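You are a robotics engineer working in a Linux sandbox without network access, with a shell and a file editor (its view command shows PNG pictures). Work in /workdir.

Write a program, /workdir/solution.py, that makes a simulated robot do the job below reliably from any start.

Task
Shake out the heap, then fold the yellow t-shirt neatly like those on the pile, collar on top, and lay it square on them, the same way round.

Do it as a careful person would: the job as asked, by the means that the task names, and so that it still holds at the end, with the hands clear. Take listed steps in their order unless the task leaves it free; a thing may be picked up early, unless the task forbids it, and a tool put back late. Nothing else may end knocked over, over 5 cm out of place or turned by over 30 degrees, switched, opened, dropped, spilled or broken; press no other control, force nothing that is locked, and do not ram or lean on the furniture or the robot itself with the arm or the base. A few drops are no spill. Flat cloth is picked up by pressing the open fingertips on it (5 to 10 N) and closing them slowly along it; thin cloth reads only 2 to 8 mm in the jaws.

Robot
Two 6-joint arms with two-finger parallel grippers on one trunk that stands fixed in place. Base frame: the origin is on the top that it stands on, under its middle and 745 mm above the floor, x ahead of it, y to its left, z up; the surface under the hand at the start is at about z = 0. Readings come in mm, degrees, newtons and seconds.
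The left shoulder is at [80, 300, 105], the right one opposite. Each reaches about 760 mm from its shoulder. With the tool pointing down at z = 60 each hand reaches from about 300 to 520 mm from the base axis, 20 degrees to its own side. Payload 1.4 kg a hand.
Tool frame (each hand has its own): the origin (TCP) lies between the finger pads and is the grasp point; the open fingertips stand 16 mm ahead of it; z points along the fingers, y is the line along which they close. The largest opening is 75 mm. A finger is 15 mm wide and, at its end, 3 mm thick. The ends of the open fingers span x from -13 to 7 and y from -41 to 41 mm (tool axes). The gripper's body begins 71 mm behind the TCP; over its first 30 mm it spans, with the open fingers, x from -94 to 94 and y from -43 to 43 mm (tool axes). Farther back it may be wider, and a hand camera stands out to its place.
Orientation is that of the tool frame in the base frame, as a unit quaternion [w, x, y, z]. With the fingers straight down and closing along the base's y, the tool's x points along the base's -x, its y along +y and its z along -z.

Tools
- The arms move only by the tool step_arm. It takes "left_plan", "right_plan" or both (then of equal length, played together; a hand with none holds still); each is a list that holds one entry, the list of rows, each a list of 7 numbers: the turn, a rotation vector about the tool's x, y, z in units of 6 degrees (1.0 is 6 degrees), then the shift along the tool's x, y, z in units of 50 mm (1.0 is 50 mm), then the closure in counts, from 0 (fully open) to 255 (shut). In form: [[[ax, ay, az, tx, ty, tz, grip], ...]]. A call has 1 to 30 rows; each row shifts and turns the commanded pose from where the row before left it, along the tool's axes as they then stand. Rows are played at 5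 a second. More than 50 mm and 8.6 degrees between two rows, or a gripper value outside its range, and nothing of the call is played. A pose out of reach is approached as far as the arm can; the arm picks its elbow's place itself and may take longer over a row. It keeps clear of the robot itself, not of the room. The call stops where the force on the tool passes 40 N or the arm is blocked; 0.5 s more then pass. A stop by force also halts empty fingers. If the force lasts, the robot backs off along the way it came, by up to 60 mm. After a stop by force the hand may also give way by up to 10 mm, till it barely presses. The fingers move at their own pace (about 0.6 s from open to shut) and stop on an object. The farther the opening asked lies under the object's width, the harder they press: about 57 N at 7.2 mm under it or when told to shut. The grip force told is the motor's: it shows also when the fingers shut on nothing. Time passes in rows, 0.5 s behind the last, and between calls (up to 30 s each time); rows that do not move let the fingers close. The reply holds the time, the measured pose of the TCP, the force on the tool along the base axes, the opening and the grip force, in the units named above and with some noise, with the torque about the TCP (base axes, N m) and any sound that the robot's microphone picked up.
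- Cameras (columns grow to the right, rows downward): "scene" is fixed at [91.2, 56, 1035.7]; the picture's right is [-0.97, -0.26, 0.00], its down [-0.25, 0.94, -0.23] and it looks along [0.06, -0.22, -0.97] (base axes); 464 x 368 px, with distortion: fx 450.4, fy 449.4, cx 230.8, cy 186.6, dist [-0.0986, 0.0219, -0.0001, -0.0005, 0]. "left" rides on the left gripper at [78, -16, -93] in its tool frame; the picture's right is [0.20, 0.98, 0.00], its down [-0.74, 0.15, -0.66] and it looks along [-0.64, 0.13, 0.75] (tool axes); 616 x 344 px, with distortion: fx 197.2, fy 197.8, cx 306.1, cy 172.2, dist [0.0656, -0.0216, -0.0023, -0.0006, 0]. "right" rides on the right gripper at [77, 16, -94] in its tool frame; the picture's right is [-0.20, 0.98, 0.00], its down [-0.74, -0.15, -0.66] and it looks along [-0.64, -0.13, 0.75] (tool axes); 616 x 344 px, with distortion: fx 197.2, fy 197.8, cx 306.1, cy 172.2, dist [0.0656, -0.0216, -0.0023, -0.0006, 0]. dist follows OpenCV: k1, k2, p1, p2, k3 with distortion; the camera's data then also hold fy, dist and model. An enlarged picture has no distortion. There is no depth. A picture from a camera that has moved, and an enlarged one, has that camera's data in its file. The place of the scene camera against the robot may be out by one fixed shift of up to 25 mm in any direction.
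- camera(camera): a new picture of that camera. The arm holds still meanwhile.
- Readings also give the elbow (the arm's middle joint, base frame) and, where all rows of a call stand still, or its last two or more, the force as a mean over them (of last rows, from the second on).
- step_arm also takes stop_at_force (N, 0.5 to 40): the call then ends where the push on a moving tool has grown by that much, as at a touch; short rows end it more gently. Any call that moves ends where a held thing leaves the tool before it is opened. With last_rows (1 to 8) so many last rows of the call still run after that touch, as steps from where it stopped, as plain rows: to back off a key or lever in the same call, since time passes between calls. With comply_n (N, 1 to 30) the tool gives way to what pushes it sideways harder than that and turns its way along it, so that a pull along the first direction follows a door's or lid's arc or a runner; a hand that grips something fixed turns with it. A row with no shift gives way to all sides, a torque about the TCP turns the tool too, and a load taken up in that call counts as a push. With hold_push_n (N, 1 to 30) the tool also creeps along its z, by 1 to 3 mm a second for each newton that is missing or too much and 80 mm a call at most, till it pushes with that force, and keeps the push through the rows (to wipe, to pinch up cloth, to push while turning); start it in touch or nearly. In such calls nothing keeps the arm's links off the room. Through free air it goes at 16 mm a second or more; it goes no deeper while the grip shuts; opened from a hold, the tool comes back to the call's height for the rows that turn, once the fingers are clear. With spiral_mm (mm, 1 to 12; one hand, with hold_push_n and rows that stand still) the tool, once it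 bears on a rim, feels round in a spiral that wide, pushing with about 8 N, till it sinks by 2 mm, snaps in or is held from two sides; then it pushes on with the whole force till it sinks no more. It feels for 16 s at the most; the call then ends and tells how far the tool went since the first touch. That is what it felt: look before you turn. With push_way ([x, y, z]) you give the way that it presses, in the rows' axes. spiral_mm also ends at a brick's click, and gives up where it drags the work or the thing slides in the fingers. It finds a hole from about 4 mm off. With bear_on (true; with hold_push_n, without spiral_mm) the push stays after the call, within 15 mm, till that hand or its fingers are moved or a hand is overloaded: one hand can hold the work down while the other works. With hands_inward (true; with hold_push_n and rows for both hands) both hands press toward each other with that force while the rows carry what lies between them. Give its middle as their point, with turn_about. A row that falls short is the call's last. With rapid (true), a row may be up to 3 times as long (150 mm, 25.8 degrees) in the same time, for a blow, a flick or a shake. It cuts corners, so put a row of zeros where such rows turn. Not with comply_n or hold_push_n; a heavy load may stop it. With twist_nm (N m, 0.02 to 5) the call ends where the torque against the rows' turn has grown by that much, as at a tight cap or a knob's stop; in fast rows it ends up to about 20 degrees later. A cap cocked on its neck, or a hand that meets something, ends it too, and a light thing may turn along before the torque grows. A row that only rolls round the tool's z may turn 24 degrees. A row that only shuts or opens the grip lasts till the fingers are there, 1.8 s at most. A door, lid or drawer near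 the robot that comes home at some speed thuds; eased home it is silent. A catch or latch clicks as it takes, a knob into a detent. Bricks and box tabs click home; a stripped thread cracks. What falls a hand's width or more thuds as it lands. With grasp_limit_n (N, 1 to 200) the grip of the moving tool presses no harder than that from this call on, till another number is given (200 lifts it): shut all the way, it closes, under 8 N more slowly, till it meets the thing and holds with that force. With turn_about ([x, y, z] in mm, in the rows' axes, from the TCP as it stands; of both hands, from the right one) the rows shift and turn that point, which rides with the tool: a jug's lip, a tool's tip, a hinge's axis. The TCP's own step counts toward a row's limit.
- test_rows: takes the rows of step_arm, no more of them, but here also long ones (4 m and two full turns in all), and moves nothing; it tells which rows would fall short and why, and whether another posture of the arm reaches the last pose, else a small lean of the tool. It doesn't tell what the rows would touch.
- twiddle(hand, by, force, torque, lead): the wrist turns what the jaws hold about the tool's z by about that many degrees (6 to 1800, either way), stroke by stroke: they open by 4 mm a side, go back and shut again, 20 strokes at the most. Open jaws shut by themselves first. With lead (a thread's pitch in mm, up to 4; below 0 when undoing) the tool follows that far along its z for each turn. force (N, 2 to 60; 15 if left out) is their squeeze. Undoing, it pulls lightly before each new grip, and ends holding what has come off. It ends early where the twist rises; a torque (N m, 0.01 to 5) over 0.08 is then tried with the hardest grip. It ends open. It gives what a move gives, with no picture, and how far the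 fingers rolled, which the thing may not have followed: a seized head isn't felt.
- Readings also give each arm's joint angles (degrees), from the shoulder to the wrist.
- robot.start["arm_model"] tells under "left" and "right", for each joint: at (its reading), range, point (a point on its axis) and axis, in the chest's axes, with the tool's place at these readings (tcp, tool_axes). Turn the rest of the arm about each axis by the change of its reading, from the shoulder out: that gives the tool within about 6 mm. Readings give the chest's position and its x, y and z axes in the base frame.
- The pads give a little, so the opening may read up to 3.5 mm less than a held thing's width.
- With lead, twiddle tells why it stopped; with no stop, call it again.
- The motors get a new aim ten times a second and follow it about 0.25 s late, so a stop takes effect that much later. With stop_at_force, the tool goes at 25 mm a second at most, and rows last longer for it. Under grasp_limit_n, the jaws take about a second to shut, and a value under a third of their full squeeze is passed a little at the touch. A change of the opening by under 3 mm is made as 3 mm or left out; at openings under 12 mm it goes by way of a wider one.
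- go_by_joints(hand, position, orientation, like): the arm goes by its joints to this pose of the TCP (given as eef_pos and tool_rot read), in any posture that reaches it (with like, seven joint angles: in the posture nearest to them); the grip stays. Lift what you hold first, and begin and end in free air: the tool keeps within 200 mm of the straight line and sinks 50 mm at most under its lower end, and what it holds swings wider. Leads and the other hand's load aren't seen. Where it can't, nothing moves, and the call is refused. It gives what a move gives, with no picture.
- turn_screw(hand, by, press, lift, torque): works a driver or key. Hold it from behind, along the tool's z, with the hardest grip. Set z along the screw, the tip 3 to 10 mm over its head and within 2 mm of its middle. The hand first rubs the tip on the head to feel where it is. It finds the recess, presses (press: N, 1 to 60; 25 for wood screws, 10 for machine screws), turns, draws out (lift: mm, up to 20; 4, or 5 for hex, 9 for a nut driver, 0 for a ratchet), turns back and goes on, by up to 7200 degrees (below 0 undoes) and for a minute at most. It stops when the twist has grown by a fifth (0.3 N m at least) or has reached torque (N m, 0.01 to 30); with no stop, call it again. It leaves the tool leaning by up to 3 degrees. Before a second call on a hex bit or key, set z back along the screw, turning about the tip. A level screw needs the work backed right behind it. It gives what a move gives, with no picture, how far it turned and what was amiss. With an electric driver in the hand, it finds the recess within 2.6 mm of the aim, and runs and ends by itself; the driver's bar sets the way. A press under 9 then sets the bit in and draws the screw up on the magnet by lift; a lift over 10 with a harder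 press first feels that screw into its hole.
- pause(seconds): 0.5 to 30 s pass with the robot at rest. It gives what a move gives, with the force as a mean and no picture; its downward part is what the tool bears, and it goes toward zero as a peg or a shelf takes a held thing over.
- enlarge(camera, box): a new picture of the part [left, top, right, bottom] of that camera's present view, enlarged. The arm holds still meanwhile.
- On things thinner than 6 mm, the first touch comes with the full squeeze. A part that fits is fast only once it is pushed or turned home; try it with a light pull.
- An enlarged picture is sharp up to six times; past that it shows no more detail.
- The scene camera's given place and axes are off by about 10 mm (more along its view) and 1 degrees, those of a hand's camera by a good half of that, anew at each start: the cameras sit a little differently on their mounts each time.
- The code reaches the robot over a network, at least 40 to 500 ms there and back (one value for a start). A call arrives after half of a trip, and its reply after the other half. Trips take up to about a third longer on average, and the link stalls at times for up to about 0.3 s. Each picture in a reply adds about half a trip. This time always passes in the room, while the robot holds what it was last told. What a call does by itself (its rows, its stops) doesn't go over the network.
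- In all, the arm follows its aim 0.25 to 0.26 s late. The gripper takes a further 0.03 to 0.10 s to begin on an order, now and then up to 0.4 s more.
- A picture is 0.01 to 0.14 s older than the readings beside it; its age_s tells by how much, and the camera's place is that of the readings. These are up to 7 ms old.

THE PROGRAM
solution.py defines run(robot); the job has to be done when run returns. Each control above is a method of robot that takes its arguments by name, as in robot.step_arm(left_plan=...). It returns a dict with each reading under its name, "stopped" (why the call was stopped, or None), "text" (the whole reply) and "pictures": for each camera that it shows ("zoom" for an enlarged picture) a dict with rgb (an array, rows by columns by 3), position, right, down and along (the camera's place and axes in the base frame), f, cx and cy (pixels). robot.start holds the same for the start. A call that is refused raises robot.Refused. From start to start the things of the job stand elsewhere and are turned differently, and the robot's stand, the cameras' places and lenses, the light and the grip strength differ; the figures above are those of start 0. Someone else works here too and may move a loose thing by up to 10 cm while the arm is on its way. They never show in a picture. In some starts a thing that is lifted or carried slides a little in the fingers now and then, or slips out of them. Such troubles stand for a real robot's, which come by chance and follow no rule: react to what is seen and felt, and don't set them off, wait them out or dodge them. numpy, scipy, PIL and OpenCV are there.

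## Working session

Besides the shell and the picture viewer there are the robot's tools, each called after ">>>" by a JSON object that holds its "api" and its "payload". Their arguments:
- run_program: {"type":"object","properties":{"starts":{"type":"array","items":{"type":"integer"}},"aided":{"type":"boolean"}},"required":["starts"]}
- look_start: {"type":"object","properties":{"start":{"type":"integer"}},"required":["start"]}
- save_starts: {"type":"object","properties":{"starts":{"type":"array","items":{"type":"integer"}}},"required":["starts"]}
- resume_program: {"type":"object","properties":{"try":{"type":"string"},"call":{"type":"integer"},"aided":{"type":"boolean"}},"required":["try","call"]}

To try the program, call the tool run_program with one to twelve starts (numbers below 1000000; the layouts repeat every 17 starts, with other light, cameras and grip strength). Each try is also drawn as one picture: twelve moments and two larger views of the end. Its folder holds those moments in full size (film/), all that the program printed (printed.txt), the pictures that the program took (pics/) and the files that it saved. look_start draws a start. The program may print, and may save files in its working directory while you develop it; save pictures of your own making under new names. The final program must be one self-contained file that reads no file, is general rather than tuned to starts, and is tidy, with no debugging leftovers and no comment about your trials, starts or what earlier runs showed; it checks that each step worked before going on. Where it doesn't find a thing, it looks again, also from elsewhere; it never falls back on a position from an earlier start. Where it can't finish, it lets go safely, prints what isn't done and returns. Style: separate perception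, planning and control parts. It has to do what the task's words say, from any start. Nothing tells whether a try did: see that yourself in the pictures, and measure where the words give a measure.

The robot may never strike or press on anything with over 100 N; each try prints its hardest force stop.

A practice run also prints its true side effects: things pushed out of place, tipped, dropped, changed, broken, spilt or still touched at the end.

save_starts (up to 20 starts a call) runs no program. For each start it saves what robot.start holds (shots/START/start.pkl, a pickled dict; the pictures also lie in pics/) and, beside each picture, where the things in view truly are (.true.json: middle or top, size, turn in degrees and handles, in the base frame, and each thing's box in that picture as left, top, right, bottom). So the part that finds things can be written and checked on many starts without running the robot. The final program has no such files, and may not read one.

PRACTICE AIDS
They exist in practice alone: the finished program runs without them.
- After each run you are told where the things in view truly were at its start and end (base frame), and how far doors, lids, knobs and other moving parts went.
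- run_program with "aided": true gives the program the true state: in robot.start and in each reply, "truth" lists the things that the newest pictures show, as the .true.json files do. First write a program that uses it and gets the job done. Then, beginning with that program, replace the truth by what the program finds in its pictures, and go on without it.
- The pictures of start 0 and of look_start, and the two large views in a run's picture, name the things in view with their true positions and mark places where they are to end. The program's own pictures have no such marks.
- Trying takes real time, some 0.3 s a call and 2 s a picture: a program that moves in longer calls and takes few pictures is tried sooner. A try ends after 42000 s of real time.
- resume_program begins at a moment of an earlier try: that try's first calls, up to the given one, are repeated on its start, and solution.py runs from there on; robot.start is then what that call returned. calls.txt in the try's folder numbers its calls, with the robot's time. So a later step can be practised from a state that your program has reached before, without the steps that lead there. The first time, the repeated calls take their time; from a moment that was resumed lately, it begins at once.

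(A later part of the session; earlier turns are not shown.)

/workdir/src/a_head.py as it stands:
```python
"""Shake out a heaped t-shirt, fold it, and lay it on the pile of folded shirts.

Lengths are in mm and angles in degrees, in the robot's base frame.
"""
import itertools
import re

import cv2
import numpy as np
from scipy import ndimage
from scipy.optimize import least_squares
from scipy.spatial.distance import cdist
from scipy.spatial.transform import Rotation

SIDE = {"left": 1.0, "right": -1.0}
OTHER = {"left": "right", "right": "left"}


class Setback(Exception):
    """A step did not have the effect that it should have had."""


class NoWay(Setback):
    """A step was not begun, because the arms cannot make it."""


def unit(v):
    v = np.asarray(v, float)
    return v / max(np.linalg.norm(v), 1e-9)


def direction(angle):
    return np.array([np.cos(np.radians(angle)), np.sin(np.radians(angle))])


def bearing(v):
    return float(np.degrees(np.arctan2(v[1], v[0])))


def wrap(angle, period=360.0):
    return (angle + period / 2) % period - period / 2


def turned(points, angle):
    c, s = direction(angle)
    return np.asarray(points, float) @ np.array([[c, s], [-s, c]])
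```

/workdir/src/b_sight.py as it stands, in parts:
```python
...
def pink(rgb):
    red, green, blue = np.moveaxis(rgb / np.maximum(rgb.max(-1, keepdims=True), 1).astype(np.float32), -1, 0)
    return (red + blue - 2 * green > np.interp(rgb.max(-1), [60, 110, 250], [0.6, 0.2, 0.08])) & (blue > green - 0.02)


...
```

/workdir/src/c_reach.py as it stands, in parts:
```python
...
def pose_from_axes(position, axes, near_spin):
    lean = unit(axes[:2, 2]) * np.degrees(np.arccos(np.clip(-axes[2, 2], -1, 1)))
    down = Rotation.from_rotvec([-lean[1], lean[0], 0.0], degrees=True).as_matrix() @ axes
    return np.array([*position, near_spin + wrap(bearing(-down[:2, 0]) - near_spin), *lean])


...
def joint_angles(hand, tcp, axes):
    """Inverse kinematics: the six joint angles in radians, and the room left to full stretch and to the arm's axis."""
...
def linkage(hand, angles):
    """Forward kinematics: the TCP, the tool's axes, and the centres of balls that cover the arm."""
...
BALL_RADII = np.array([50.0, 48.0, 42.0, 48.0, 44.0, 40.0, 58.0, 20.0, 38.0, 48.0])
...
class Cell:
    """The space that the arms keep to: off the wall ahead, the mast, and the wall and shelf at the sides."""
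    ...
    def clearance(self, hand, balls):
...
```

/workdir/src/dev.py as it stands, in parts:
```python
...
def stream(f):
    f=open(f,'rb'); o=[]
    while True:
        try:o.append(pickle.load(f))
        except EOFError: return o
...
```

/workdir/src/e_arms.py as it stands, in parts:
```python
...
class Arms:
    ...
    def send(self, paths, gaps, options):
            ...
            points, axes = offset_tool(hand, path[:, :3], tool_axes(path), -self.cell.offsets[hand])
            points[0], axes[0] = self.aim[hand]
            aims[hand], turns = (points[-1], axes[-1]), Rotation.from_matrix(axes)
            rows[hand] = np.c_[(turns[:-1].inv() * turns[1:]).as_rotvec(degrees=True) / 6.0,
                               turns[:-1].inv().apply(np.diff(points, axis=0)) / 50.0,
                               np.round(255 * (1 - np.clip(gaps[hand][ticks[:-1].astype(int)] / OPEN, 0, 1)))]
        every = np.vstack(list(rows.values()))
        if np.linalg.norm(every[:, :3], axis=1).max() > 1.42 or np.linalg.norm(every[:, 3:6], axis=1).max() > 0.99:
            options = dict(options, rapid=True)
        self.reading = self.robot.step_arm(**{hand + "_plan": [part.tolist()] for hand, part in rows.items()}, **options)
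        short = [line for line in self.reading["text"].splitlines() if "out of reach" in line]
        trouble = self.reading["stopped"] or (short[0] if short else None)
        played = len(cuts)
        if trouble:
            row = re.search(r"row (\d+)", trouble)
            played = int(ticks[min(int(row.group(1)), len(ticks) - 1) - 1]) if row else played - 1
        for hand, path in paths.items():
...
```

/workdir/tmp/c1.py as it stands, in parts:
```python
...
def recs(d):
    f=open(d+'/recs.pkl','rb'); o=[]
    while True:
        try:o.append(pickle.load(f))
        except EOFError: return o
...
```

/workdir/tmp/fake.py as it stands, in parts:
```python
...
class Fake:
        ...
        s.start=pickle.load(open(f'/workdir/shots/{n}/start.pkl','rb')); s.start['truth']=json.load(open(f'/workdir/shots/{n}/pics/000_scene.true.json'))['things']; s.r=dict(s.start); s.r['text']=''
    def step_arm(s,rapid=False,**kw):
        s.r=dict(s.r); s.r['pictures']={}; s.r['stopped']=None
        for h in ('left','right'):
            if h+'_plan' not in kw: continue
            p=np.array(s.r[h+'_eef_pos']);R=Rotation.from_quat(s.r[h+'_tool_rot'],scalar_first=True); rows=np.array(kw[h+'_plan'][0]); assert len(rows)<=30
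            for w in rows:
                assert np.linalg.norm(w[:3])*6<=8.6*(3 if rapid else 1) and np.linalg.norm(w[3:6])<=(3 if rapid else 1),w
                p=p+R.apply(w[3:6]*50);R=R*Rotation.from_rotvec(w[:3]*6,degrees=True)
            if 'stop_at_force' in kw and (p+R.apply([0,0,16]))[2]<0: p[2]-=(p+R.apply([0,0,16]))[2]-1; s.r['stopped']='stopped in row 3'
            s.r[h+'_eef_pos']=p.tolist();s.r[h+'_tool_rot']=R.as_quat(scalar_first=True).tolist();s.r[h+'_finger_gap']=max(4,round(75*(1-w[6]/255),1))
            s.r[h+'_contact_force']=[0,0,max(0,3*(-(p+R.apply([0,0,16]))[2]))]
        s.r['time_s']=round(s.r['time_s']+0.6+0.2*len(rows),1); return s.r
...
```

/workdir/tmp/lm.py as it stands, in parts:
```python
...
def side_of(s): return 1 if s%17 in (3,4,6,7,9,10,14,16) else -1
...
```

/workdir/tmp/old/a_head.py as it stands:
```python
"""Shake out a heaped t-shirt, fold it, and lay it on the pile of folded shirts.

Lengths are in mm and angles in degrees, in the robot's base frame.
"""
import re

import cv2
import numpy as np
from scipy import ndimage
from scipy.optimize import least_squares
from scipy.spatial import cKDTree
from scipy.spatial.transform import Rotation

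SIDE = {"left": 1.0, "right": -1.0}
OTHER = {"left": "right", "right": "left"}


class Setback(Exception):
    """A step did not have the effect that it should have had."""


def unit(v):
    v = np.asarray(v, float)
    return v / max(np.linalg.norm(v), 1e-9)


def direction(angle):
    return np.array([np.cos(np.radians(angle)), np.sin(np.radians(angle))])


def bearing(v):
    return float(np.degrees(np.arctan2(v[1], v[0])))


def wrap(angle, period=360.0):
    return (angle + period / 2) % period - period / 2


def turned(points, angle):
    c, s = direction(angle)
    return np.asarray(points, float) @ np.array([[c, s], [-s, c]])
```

```bash
cd /workdir && cat > tmp/e1.py <<'E'
import sys; sys.path.insert(0,'tmp'); sys.path.insert(0,'src')
from lm import *
from c_reach import *
C=Cell()
for s,n in ((0,87),(1,112),(5,78),(6,124),(8,75),(9,128),(11,110),(14,102),(16,108)):
    R=stream(f'runs/017_start{s}/recs.pkl'); C.open_side=side_of(s)
    r=[x for x in R if x[0]==n][0][3]; prev=[x for x in R if x[0]<n and 'left_eef_pos' in x[3]][-1][3]
    for nm,rr in (('before',prev),('after',r)):
        B={};o=''
        for h in SIDE:
            p=np.array(rr[h+'_eef_pos']);A=Rotation.from_quat(rr[h+'_tool_rot'],scalar_first=True).as_matrix()
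            a,room=joint_angles(h,p,A); B[h]=linkage(h,a)[2]
            o+=f" {pose_from_axes(p,A,0).round().astype(int).tolist()} j4={np.degrees(a[3]):.0f} cl={C.clearance(h,B[h]):.0f}"
        G=np.linalg.norm(B['left'][:,None]-B['right'],axis=-1)-BALL_RADII[:,None]-BALL_RADII
        print(s,nm,o,round(G.min()),[int(v) for v in np.unravel_index(G.argmin(),G.shape)])
E
python tmp/e1.py; for s in 0 1 5 6 8 9 11 14 16; do grep "# take" runs/017_start$s/log.txt | tail -1 | sed 's/array//g' | cut -c1-260; done
```

```text
0 before  [178, -55, 76, -129, -16, -14] j4=62 cl=13 [448, 18, 73, 1, 16, 22] j4=46 cl=88 21 [4, 0]
0 after  [179, -54, 120, -130, -13, -8] j4=77 cl=21 [446, 18, 131, 1, 17, 41] j4=35 cl=96 27 [4, 1]
1 before  [146, 2, 81, -80, 11, -40] j4=20 cl=4 [141, -117, 74, 96, -4, 20] j4=53 cl=20 25 [4, 4]
1 after  [147, -2, 28, -80, 12, -41] j4=3 cl=6 [140, -118, 21, 96, 1, 26] j4=34 cl=5 37 [6, 6]
5 before  [183, -194, 75, 11, 1, -10] j4=74 cl=29 [451, -254, 81, 0, 18, 1] j4=52 cl=83 37 [7, 9]
5 after  [182, -193, 31, 11, 1, -1] j4=87 cl=0 [450, -255, 31, 0, 18, 1] j4=41 cl=50 42 [3, 0]
6 before  [224, 18, 79, -31, 42, -34] j4=4 cl=38 [350, -17, 82, 16, 3, 2] j4=75 cl=24 37 [6, 7]
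6 after  [222, 21, 24, -32, 36, -33] j4=-5 cl=18 [353, -22, 32, 17, 9, -10] j4=71 cl=47 21 [6, 7]
8 before  [176, -188, 80, 2, 0, -10] j4=77 cl=42 [428, -266, 81, -2, 16, 1] j4=52 cl=99 52 [7, 9]
8 after  [175, -186, 43, 2, 0, -2] j4=88 cl=17 [430, -266, 32, -2, 16, 1] j4=42 cl=51 48 [3, 0]
9 before  [251, 38, 78, -5, 38, -15] j4=26 cl=59 [421, 22, 84, 153, 2, 3] j4=78 cl=39 39 [6, 6]
9 after  [251, 38, 29, -5, 38, -15] j4=13 cl=34 [422, 24, 40, 154, -2, -4] j4=87 cl=55 47 [6, 6]
11 before  [133, -20, 77, -80, 8, -48] j4=7 cl=12 [152, -143, 77, 88, -6, 12] j4=61 cl=20 35 [6, 6]
11 after  [135, -21, 28, -79, 14, -48] j4=-10 cl=-6 [151, -142, 37, 88, 2, 16] j4=46 cl=-4 41 [6, 6]
14 before  [358, -83, 32, 32, -19, -31] j4=61 cl=28 [219, -132, 26, 39, 12, 34] j4=23 cl=5 61 [7, 6]
14 after  [360, -124, 32, 31, -19, -31] j4=65 cl=28 [219, -168, 29, 39, 11, 26] j4=34 cl=2 49 [7, 6]
16 before  [336, -116, 30, -38, 2, -21] j4=53 cl=47 [212, -146, 27, 34, 12, 35] j4=26 cl=1 45 [6, 6]
16 after  [340, -135, 29, -37, 2, -23] j4=55 cl=46 [214, -163, 32, 34, 5, 36] j4=35 cl=1 37 [6, 6]
# take {'left': ([ 192.3, -162.1,   16.5, -140.3,  -26.2,  -18.6]), 'right': ([ 451.7, -216.9,   16.6,    3.7,    7.8,    2.9])} {'right': ([436.9, -20. ,  27.1,   3.7,  14.8,  19. ]), 'left': ([ 184.7,  -85.2,   27.9, -131.3,  -15.8,  -18. ])}
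# take {'left': ([175.1,  19.9,  15.7, -81.9,  10.4, -38.9]), 'right': ([ 160.1, -121.6,   16.8,   98.1,    1.4,   24.4])} {'left': ([424. ,  27.5,  31.5, -72.9,  -9.7, -36.5]), 'right': ([ 435.8, -113.8,   32.9,   98.1,   -3.4,   23.8])}
# take {'left': ([ 183.3, -166.7,   16. ,    9.5,   -0.4,    2.4]), 'right': ([ 446.3, -231.7,   16.9,    0.5,   16. ,    2.5])} {'right': ([444.6, -17. ,  27.1,   0.5,  15.9,  18.1]), 'left': ([180.3, -73.9,  27.6,   9.5,   7.9,   1.3])}
# take {'left': ([221.7,   2.1,  14.6, -28.5,  37.6, -31.3]), 'right': ([365.1, -28.5,  16.4,  16.5,  10.4,  -6.9])} {'right': ([338. , 171.1,  79.9, -43. ,   2. ,  25.5]), 'left': ([306.6, 320.8,  79.9, -88. ,  20.8, -23.3])}
# take {'left': ([ 168.8, -162. ,   16. ,    1.3,   -0.1,    2.4]), 'right': ([ 428.4, -235.5,   16.9,    1.3,   15.9,    2.8])} {'right': ([427.9, -16. ,  26.2,   1.3,  -0.4,  18. ]), 'left': ([170.8, -83.4,  26.6, -16.7, -13.4, -16.8])}
# take {'left': ([247.4,  12.5,  15.6,  -7.4,  38.4, -14.7]), 'right': ([414.4,  -8.8,  15.8, 154.6,  -4.1,  -8.7])} {'right': ([313.1, 157.5,  79.5,  79.4,  25.5,  27.8]), 'left': ([292.5, 325.3,  79.9, -73.6,  26. , -17.4])}
# take {'left': ([163.4,  -9.2,  14.7, -79.8,  13.2, -46.4]), 'right': ([ 171.3, -150.1,   16.8,   91.2,    4.5,   16.1])} {'left': ([436. ,  44.8,  31.5, -70.8,  -8.4, -36.8]), 'right': ([472. , -90.5,  32.9,  91.2,  -0.5,  24. ])}
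# take {'left': ([340.9, 170.7,  16.8,  30. ,  23.2,   7.8]), 'right': ([208.2, 181.4,  16.4,  30. ,  30.1,  11.8])} {'left': ([362.5, -84.5,  31.7,  30. , -18.7, -31.6]), 'right': ([ 225.3, -127.3,   31.5,   39. ,   12.3,   35.7])}
# take {'left': ([334.2, 198.1,  16.8, -44.2,  13.9, -20.2]), 'right': ([207.4, 193.2,  16.4,  36.8,  28.5,  15.3])} {'left': ([ 348.3, -122.1,   32.1,  -35.2,    2.7,  -23.9]), 'right': ([ 222.7, -145.8,   31.5,   36.8,   13.6,   35.2])}
```

```bash
cd /workdir && for s in 3 9 4; do echo == $s; awk '/# home/,0' runs/017_start$s/log.txt | grep -v "enlarge\|camera\|# take\|pinched\|crept\|settled" | sed 's/real=[0-9]* //; s/step_arm //' | cut -c1-230 | grep "#\|hold_push" ; done
```

```text
== 3
# home [ 99.7 542.9] -0.5912144365044583 0.8857142857142857 [('t-s', [293.0, -96.0], None), ('pin', [94.0, 536.0], -92.0), ('gre', [104.0, 537.0], -95.0), ('oar', [100.0, 540.0], -93.0)]
# goal [390. 240.] 6.0
109 t=196.0 left_plan=24 hold_push_n=20.0 | l [340.7, 367.2, 58.1] F=[-3, 8, 20] gap=74.5
110 t=197.9 left_plan=6 hold_push_n=20.0 | l [383.4, 244.3, 56.9] F=[-1, 6, 21] gap=74.5
111 t=198.6 left_plan=1 hold_push_n=20.0 | l [383.9, 246.3, 56.8] F=[-1, 0, 22] gap=74.5
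# located pile [392.2 243.3] 5.1 0.94 36914.0
# [('t-s', [293.0, -96.0], None), ('pin', [386.0, 242.0], -84.0), ('oar', [369.0, 251.0], -86.0), ('gre', [395.0, 251.0], -87.0)]
# located laid [389.7 226.5] -9.6 0.78 42904.0
# [('t-s', [375.0, 234.0], None), ('oar', [369.0, 251.0], -86.0), ('gre', [395.0, 251.0], -87.0), ('pin', [368.0, 225.0], -95.0)]
131 t=237.9 left_plan=24 hold_push_n=20.0 | l [244.7, 535.4, 71.6] F=[6, -4, 24] gap=74.1
132 t=239.7 left_plan=6 hold_push_n=20.0 | l [136.0, 555.3, 68.8] F=[11, -1, 31] gap=74.1
133 t=240.8 left_plan=3 hold_push_n=20.0 | l [100.5, 544.8, 69.5] F=[11, 5, 29] gap=74.9
134 t=242.2 left_plan=4 hold_push_n=20.0 | l [106.7, 550.2, 72.8] F=[1, 2, 23] gap=74.5
# end [105.2 546.9] -16.138344365228335 0.7073170731707317 [('t-s', [95.0, 549.0], None), ('pin', [89.0, 540.0], -99.0), ('gre', [116.0, 561.0], -91.0), ('oar', [92.0, 566.0], -90.0)]
== 9
# home [ 59.9 591.4] -16.67500356465311 0.9897959183673469 [('t-s', [324.0, -52.0], None), ('pin', [55.0, 583.0], -104.0), ('gre', [64.0, 583.0], -107.0), ('oar', [61.0, 586.0], -106.0)]
# goal [390. 240.] 6.0
118 t=208.6 left_plan=24 hold_push_n=20.0 | l [328.7, 453.4, 58.1] F=[-3, 6, 19] gap=74.1
119 t=211.3 left_plan=10 hold_push_n=20.0 | l [384.4, 244.3, 56.8] F=[-4, 6, 21] gap=74.1
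120 t=212.3 left_plan=1 hold_push_n=20.0 | l [384.4, 245.9, 57.2] F=[2, 0, 23] gap=74.4
# located pile [384.1 252.4] 7.4 0.93 36591.0
# [('t-s', [324.0, -52.0], None), ('pin', [386.0, 254.0], -82.0), ('gre', [390.0, 264.0], -85.0), ('oar', [356.0, 254.0], -85.0)]
# Traceback (most recent call last):
== 4
# home [105.4 564.2] -2.6935735877609943 0.5376344086021505 [('t-s', [307.0, -63.0], None), ('pin', [76.0, 579.0], -92.0), ('gre', [86.0, 580.0], -95.0), ('oar', [81.0, 583.0], -93.0)]
# goal [390. 240.] 6.0
110 t=200.6 left_plan=24 hold_push_n=20.0 | l [341.2, 396.6, 53.8] F=[-2, 7, 22] gap=74.3
111 t=202.7 left_plan=7 hold_push_n=20.0 | l [387.7, 261.9, 53.8] F=[-3, 8, 24] gap=74.3
112 t=203.7 left_plan=2 hold_push_n=20.0 | l [385.6, 247.2, 53.3] F=[0, 8, 23] gap=74.3
113 t=204.7 left_plan=2 hold_push_n=20.0 | l [388.6, 250.5, 55.2] F=[0, -1, 22] gap=74.9
# located pile [392.4 257.6] 5.6 0.78 35541.0
# [('t-s', [307.0, -63.0], None), ('pin', [381.0, 265.0], -82.0), ('gre', [392.0, 275.0], -85.0), ('oar', [384.0, 271.0], -84.0)]
# located laid [401.3 275. ] 11.1 0.8 38260.0
# [('t-s', [375.0, 280.0], None), ('pin', [381.0, 265.0], -82.0), ('gre', [392.0, 275.0], -85.0), ('oar', [384.0, 271.0], -84.0)]
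132 t=242.8 left_plan=24 hold_push_n=20.0 | l [245.8, 554.0, 68.7] F=[7, -4, 23] gap=74.5
133 t=244.6 left_plan=6 hold_push_n=20.0 | l [133.4, 563.3, 64.8] F=[10, 0, 24] gap=75.0
134 t=245.8 left_plan=3 hold_push_n=20.0 | l [98.9, 554.8, 65.0] F=[9, 3, 26] gap=75.0
135 t=247.0 left_plan=3 hold_push_n=20.0 | l [103.5, 560.5, 69.1] F=[-2, 2, 25] gap=74.8
# end [127.4 589.5] -74.26037877140068 0.59375 [('t-s', [94.0, 599.0], None), ('pin', [98.0, 583.0], -89.0), ('gre', [108.0, 588.0], -91.0), ('oar', [103.0, 589.0], -90.0)]
```

```bash
cd /workdir && ls runs/013_start3/ runs/013_start0 | grep map_ | tr '\n' ' '; ls -d runs/013_* | tr '\n' ' '; python tmp/maps.py 013 'hem,side' 6 0.4 60 640 -380 380
```

```text
runs/013_start1 runs/013_start12 runs/013_start15 runs/013_start2 runs/013_start21 runs/013_start22 runs/013_start23 runs/013_start27 runs/013_start31 runs/013_start33 runs/013_start5 runs/013_start9 ls: cannot access 'runs/013_start3/': No such file or directory
ls: cannot access 'runs/013_start0': No such file or directory
```

View /workdir/tmp/a.png

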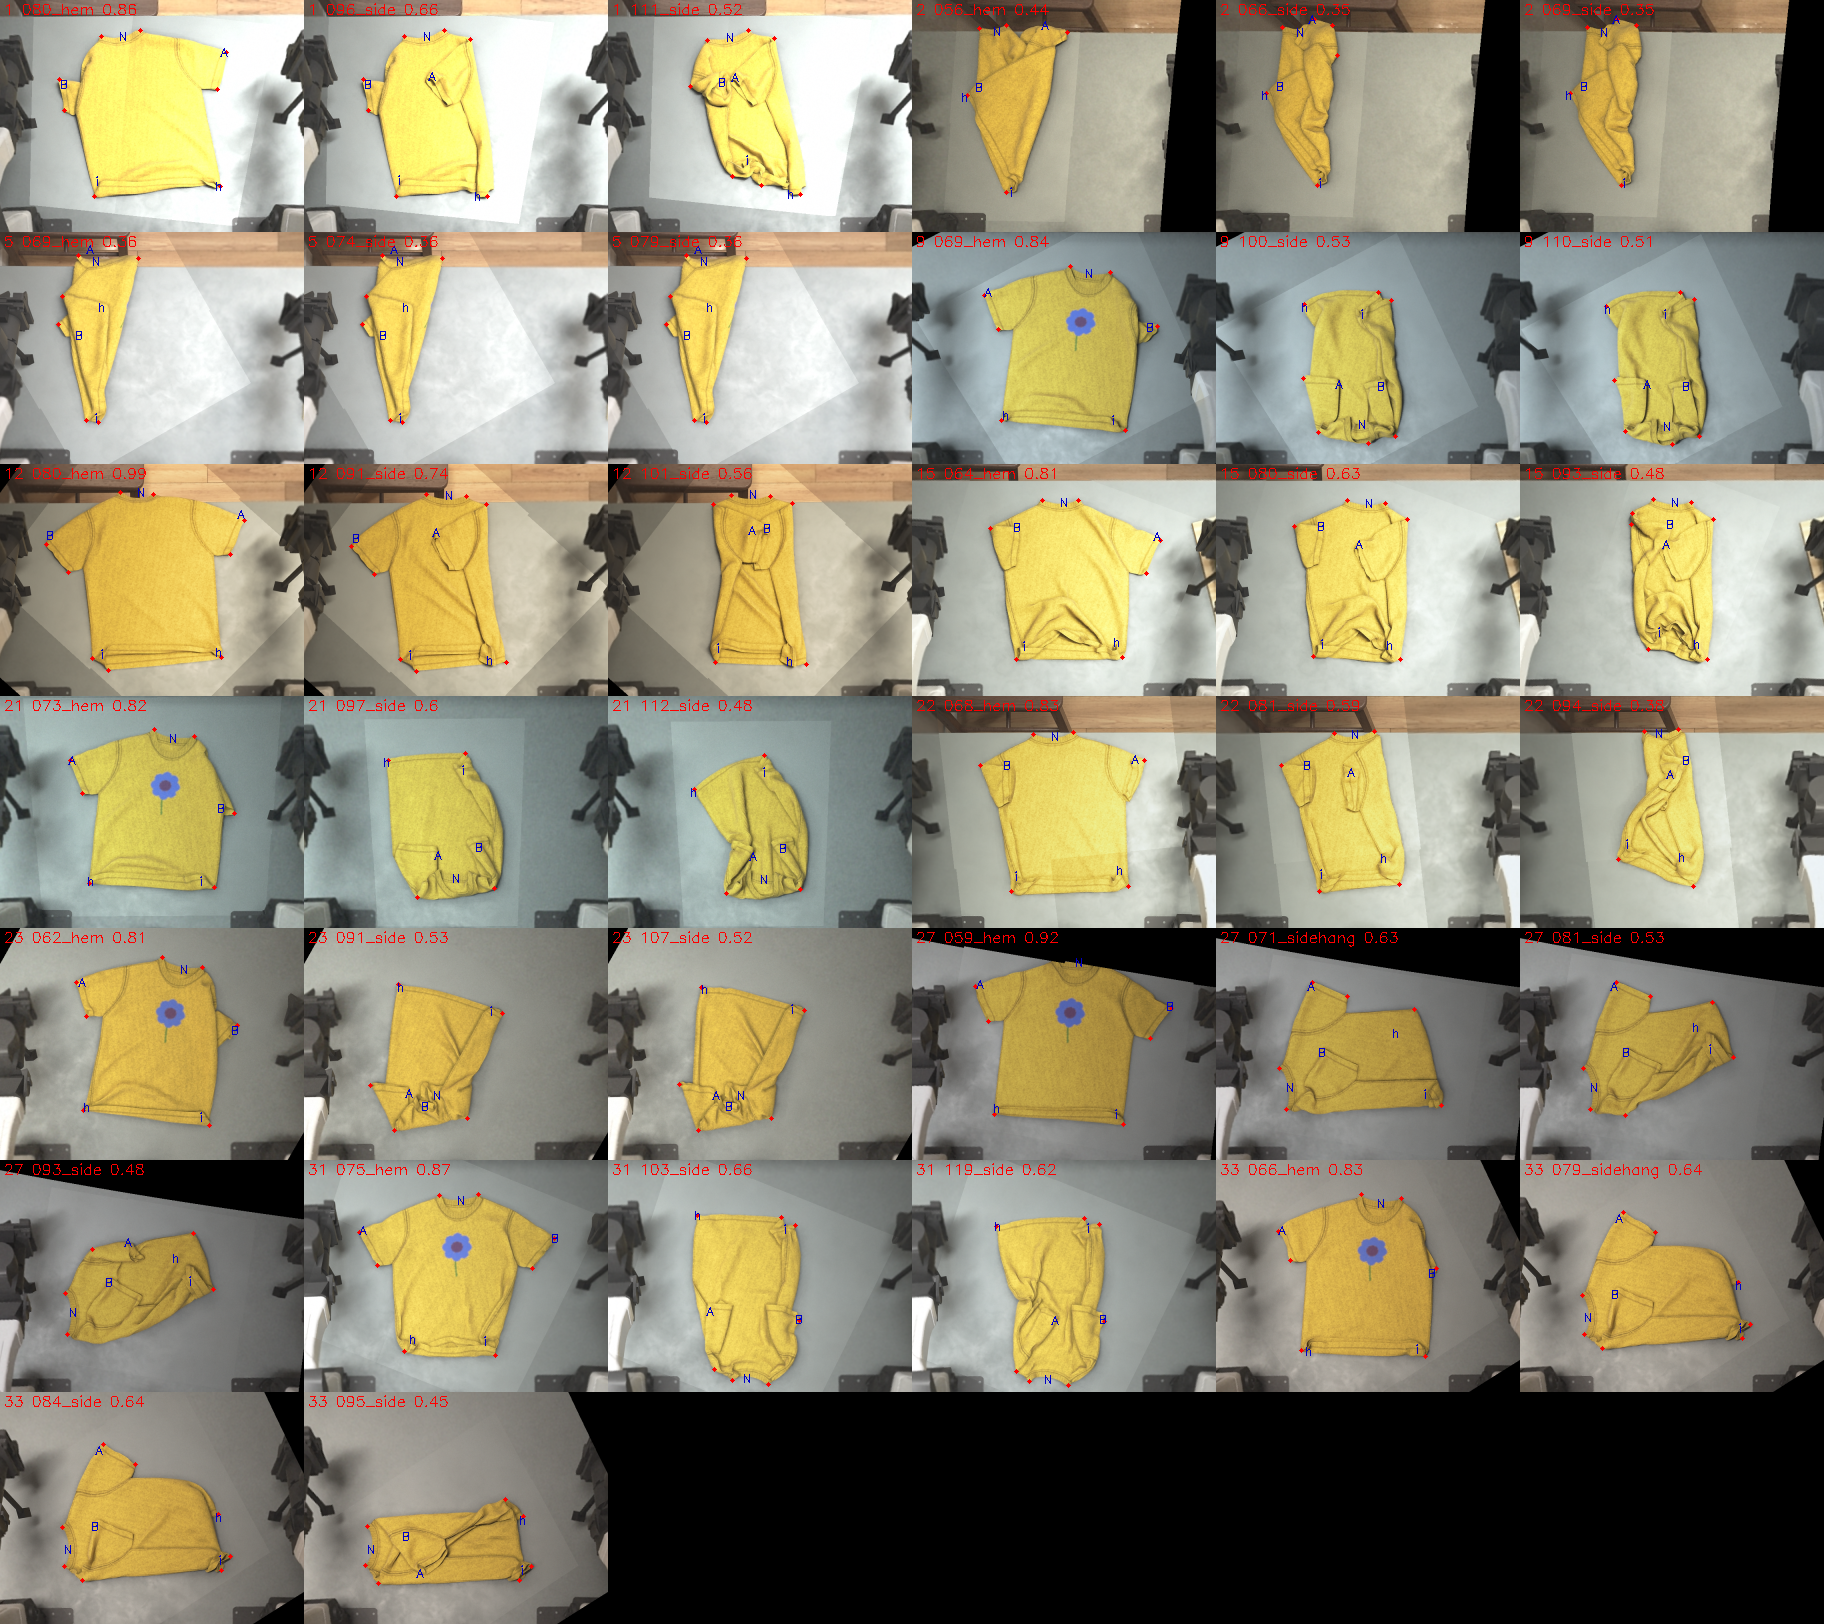

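```bash
cd /workdir && cat tmp/mont.py; for s in 3 4 6 9 14 16; do echo "== $s: $(ls runs/017_start$s/film | tr '\n' ' ')"; awk '/located cuff/,/located sidehang/' runs/017_start$s/log.txt | grep step_arm | sed 's/real=[0-9]* //; s/step_arm //; s/F=\[[^]]*\] //g; s/[a-z]*_plan=[0-9]* //g; s/rapid=True//' | awk '{printf "%s z%s %s %s; ",$2,$7,$8,$14}'; echo; done
```

```text
import cv2,numpy as np,glob,sys,os
run=sorted(glob.glob(f'/workdir/runs/{sys.argv[1]}*'))[-1]
pat=sys.argv[2] if len(sys.argv)>2 else '*'
cols=int(sys.argv[3]) if len(sys.argv)>3 else 3
W=int(sys.argv[4]) if len(sys.argv)>4 else 464
fs=[]
for p in pat.split(','): fs+=glob.glob(f'{run}/pics/{p}.png')
fs=[f for f in sorted(set(fs)) if '/000_' not in f]
H=int(W*0.78); ims=[]
for f in fs:
    im=cv2.imread(f); s=min(W/im.shape[1],H/im.shape[0]); im=cv2.resize(im,None,fx=s,fy=s,interpolation=cv2.INTER_AREA)[:H,:W]
    o=np.zeros((H,W,3),np.uint8); o[:im.shape[0],:im.shape[1]]=im
    cv2.putText(o,os.path.basename(f)[:-4],(3,14),0,0.5,(0,0,255),1); ims.append(o)
while len(ims)%cols: ims.append(ims[0]*0)
cv2.imwrite('/workdir/tmp/a.png',np.vstack([np.hstack(ims[i:i+cols]) for i in range(0,len(ims),cols)]))
== 3: 00_0s.png 01_13s.png 02_30s.png 03_48s.png 04_64s.png 05_89s.png 06_117s.png 07_141s.png 08_174s.png 09_196s.png 10_228s.png 11_246s.png 
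t=96.7 z76.8] gap=51.1 gap=50.7; t=97.9 z15.7] gap=51.1 gap=50.7; t=104.5 z16.1] gap=2.7 gap=3.9; t=107.1 z447.3] gap=2.7 gap=3.5; t=112.1 z24.6] gap=2.7 gap=3.5; t=113.0 z25.7] gap=25.7 gap=25.4; t=114.5 z69.6] gap=25.7 gap=25.4; t=116.9 z114.0] gap=25.7 gap=25.4; t=120.7 z78.3] gap=47.6 gap=42.5; t=121.9 z18.0] gap=47.6 gap=42.5; t=128.5 z17.6] gap=4.7 gap=3.1; t=132.0 z442.8] gap=4.3 gap=2.7; t=136.6 z21.1] gap=3.9 gap=2.7; t=137.5 z19.1] gap=26.1 gap=25.4; t=138.9 z62.6] gap=26.1 gap=25.7; t=141.3 z114.1] gap=26.1 gap=25.7; 
== 4: 00_0s.png 01_14s.png 02_35s.png 03_54s.png 04_68s.png 05_93s.png 06_108s.png 07_137s.png 08_158s.png 09_186s.png 10_225s.png 11_251s.png 
t=100.0 z82.5] gap=50.5 gap=51.1; t=101.2 z16.4] gap=50.4 gap=51.1; t=107.9 z16.5] gap=2.7 gap=3.9; t=110.3 z443.9] gap=2.5 gap=3.8; t=114.7 z24.2] gap=2.5 gap=3.8; t=115.7 z25.6] gap=25.2 gap=25.8; t=117.7 z69.4] gap=25.5 gap=25.8; t=120.2 z111.1] gap=25.5 gap=25.8; t=124.4 z75.7] gap=47.5 gap=41.9; t=125.8 z18.1] gap=47.2 gap=41.7; t=126.6 z19.4] gap=47.2 gap=41.9; t=128.5 z19.4] gap=4.9 gap=2.9; t=132.2 z439.2] gap=4.1 gap=2.7; t=136.9 z17.0] gap=4.1 gap=2.2; t=142.5 z16.2] gap=26.0 gap=26.2; t=143.9 z59.9] gap=26.0 gap=26.2; t=146.3 z111.1] gap=26.0 gap=26.2; 
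== 6: 00_0s.png 01_14s.png 02_33s.png 03_49s.png 04_63s.png 05_91s.png 06_104s.png 07_117s.png 08_140s.png 09_165s.png 10_189s.png 11_213s.png 
t=108.5 z82.4] gap=51.0 gap=50.5; t=109.7 z18.2] gap=51.0 gap=50.5; t=110.4 z17.2] gap=51.0 ; t=117.0 z17.5] gap=2.3 gap=4.1; t=119.7 z463.1] gap=2.0 gap=3.5; t=125.0 z21.8] gap=2.0 gap=3.5; t=127.3 z24.1] gap=26.1 gap=25.5; t=129.2 z61.9] gap=26.1 gap=25.5; t=131.6 z125.4] gap=26.1 gap=25.5; t=135.5 z73.9] gap=48.1 gap=42.6; t=136.7 z17.8] gap=47.8 gap=42.6; t=137.5 z19.3] gap=47.8 ; t=139.9 z18.1] gap=3.8 gap=1.7; t=143.3 z456.1] gap=3.2 gap=1.7; t=147.9 z24.5] gap=3.2 gap=1.4; t=149.3 z25.6] gap=26.1 gap=25.5; t=150.8 z64.1] gap=26.1 gap=25.5; t=153.2 z124.6] gap=26.1 gap=25.5; 
== 9: 00_0s.png 01_14s.png 02_31s.png 03_47s.png 04_65s.png 05_78s.png 06_103s.png 07_117s.png 08_137s.png 09_166s.png 10_195s.png 11_223s.png 
t=107.7 z80.0] gap=51.3 gap=51.3; t=109.0 z16.5] gap=51.0 gap=51.3; t=109.9 z16.2] gap=51.0 ; t=116.6 z16.4] gap=2.7 gap=3.9; t=119.4 z454.3] gap=2.4 gap=3.6; t=124.3 z21.5] gap=2.4 gap=3.6; t=125.7 z22.2] gap=25.2 gap=25.5; t=127.3 z64.7] gap=25.5 gap=25.5; t=129.8 z120.1] gap=25.5 gap=25.5; t=134.8 z76.0] gap=47.4 gap=41.7; t=136.1 z18.1] gap=47.4 gap=41.7; t=137.0 z18.5] gap=47.4 ; t=139.2 z17.6] gap=4.8 gap=3.0; t=142.8 z448.3] gap=4.2 gap=2.7; t=147.5 z20.7] gap=3.9 gap=2.4; t=148.7 z18.7] gap=25.8 gap=25.2; t=150.2 z61.0] gap=25.8 gap=25.5; t=152.7 z120.2] gap=25.8 gap=25.5; 
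== 14: 00_0s.png 01_15s.png 02_28s.png 03_47s.png 04_64s.png 05_80s.png 06_102s.png 07_120s.png 08_143s.png 09_167s.png 10_188s.png 11_219s.png 
t=119.9 z81.1] gap=50.3 gap=50.7; t=121.5 z16.9] gap=50.3 gap=50.7; t=128.3 z16.6] gap=2.7 gap=3.5; t=131.3 z450.7] gap=2.7 gap=3.1; t=136.4 z24.5] gap=2.7 gap=3.1; t=137.7 z25.4] gap=25.7 gap=26.1; t=139.5 z69.8] gap=25.7 gap=26.1; t=142.4 z119.6] gap=25.7 gap=26.1; t=149.2 z77.7] gap=47.6 gap=42.1; t=150.7 z18.9] gap=47.6 gap=42.1; t=151.8 z19.4] gap=47.6 ; t=158.8 z19.6] gap=3.1 gap=3.1; t=162.6 z446.3] gap=3.1 gap=3.1; t=167.4 z23.7] gap=2.7 gap=3.1; t=168.7 z21.6] gap=26.1 gap=25.7; t=170.4 z65.2] gap=25.7 gap=26.1; t=173.1 z119.3] gap=25.7 gap=26.1; 
== 16: 00_0s.png 01_14s.png 02_26s.png 03_42s.png 04_61s.png 05_76s.png 06_89s.png 07_106s.png 08_132s.png 09_150s.png 10_169s.png 11_193s.png 
t=97.8 z77.4] gap=50.7 gap=50.7; t=99.0 z16.2] gap=50.7 gap=50.7; t=105.6 z16.4] gap=1.5 gap=3.9; t=108.4 z449.8] gap=1.5 gap=3.3; t=113.6 z25.9] gap=1.5 gap=3.3; t=114.6 z25.5] gap=25.5 gap=25.2; t=116.6 z73.7] gap=25.5 gap=25.5; t=119.0 z117.2] gap=25.5 gap=25.5; t=123.2 z81.3] gap=47.4 gap=42.3; t=124.4 z21.5] gap=47.4 gap=42.3; t=125.2 z12.6] gap=42.3 ; t=131.8 z20.3] gap=2.7 gap=2.7; t=135.4 z444.5] gap=2.1 gap=2.4; t=139.9 z27.3] gap=2.4 gap=2.4; t=145.6 z25.1] gap=26.4 gap=26.4; t=147.0 z67.7] gap=26.4 gap=26.4; t=149.5 z114.2] gap=26.4 gap=26.4; 
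```

```bash
cd /workdir && python tmp/maps.py 017 'hem,sidehang' 6 0.52 90 640 -300 300
```

```text
(no output)
```

View /workdir/tmp/a.png

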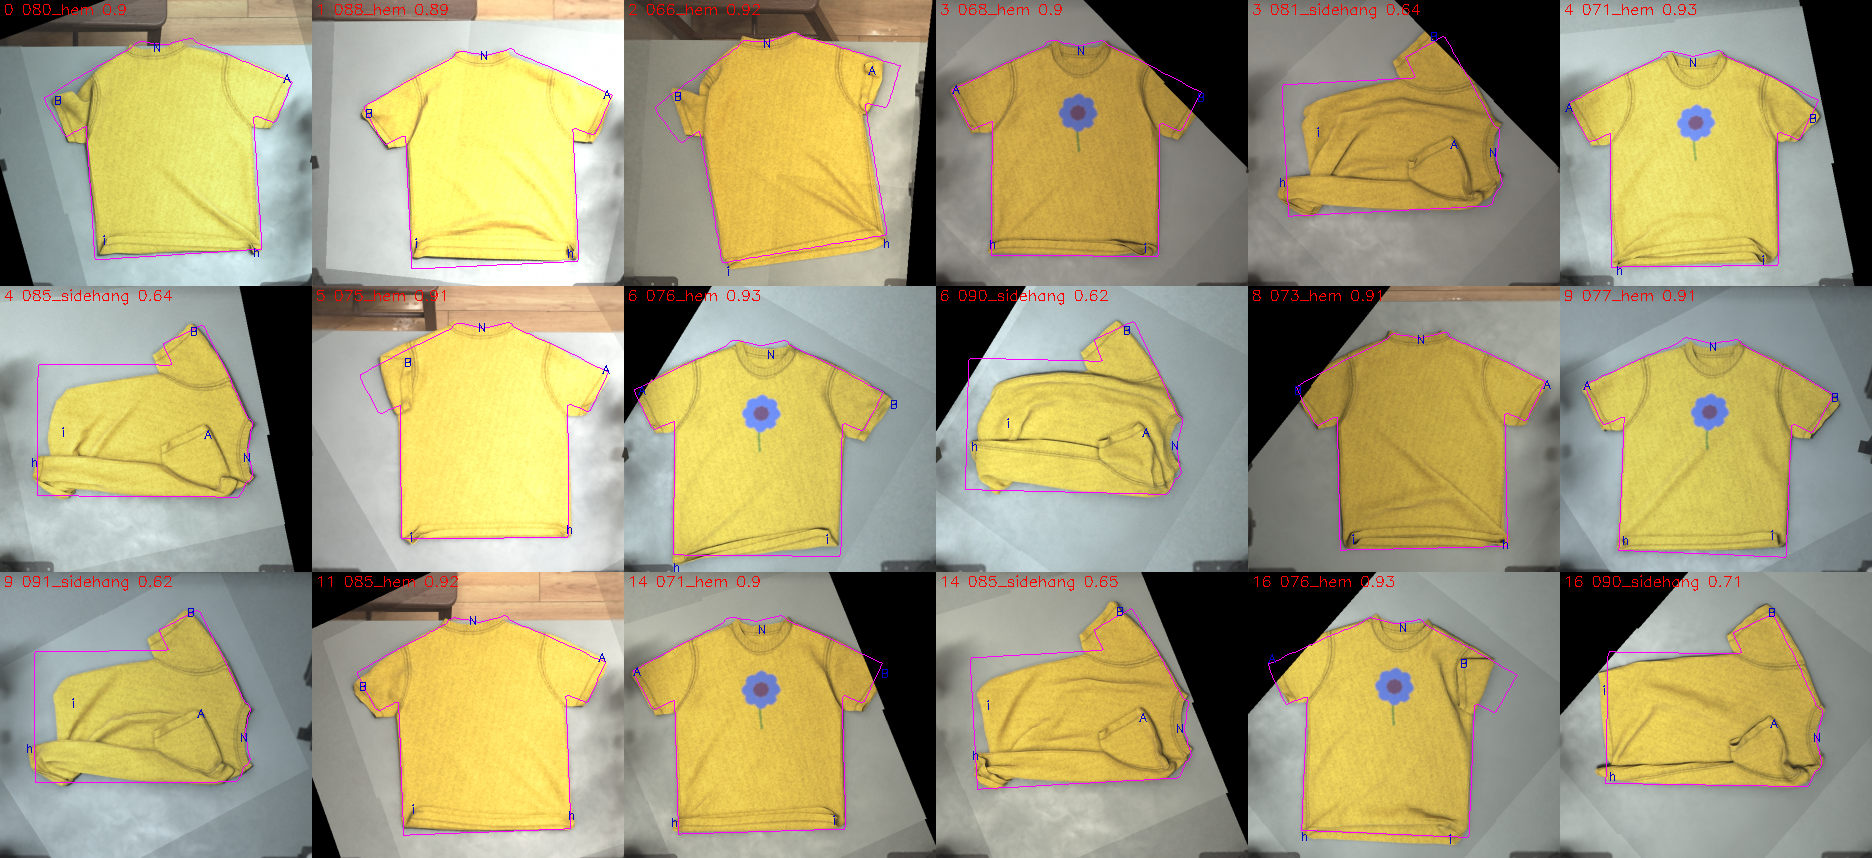

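```bash
cd /workdir
python tmp/maps.py 017 '_side.png,half' 6 0.6 100 620 -260 260
```

```text
(no output)
```

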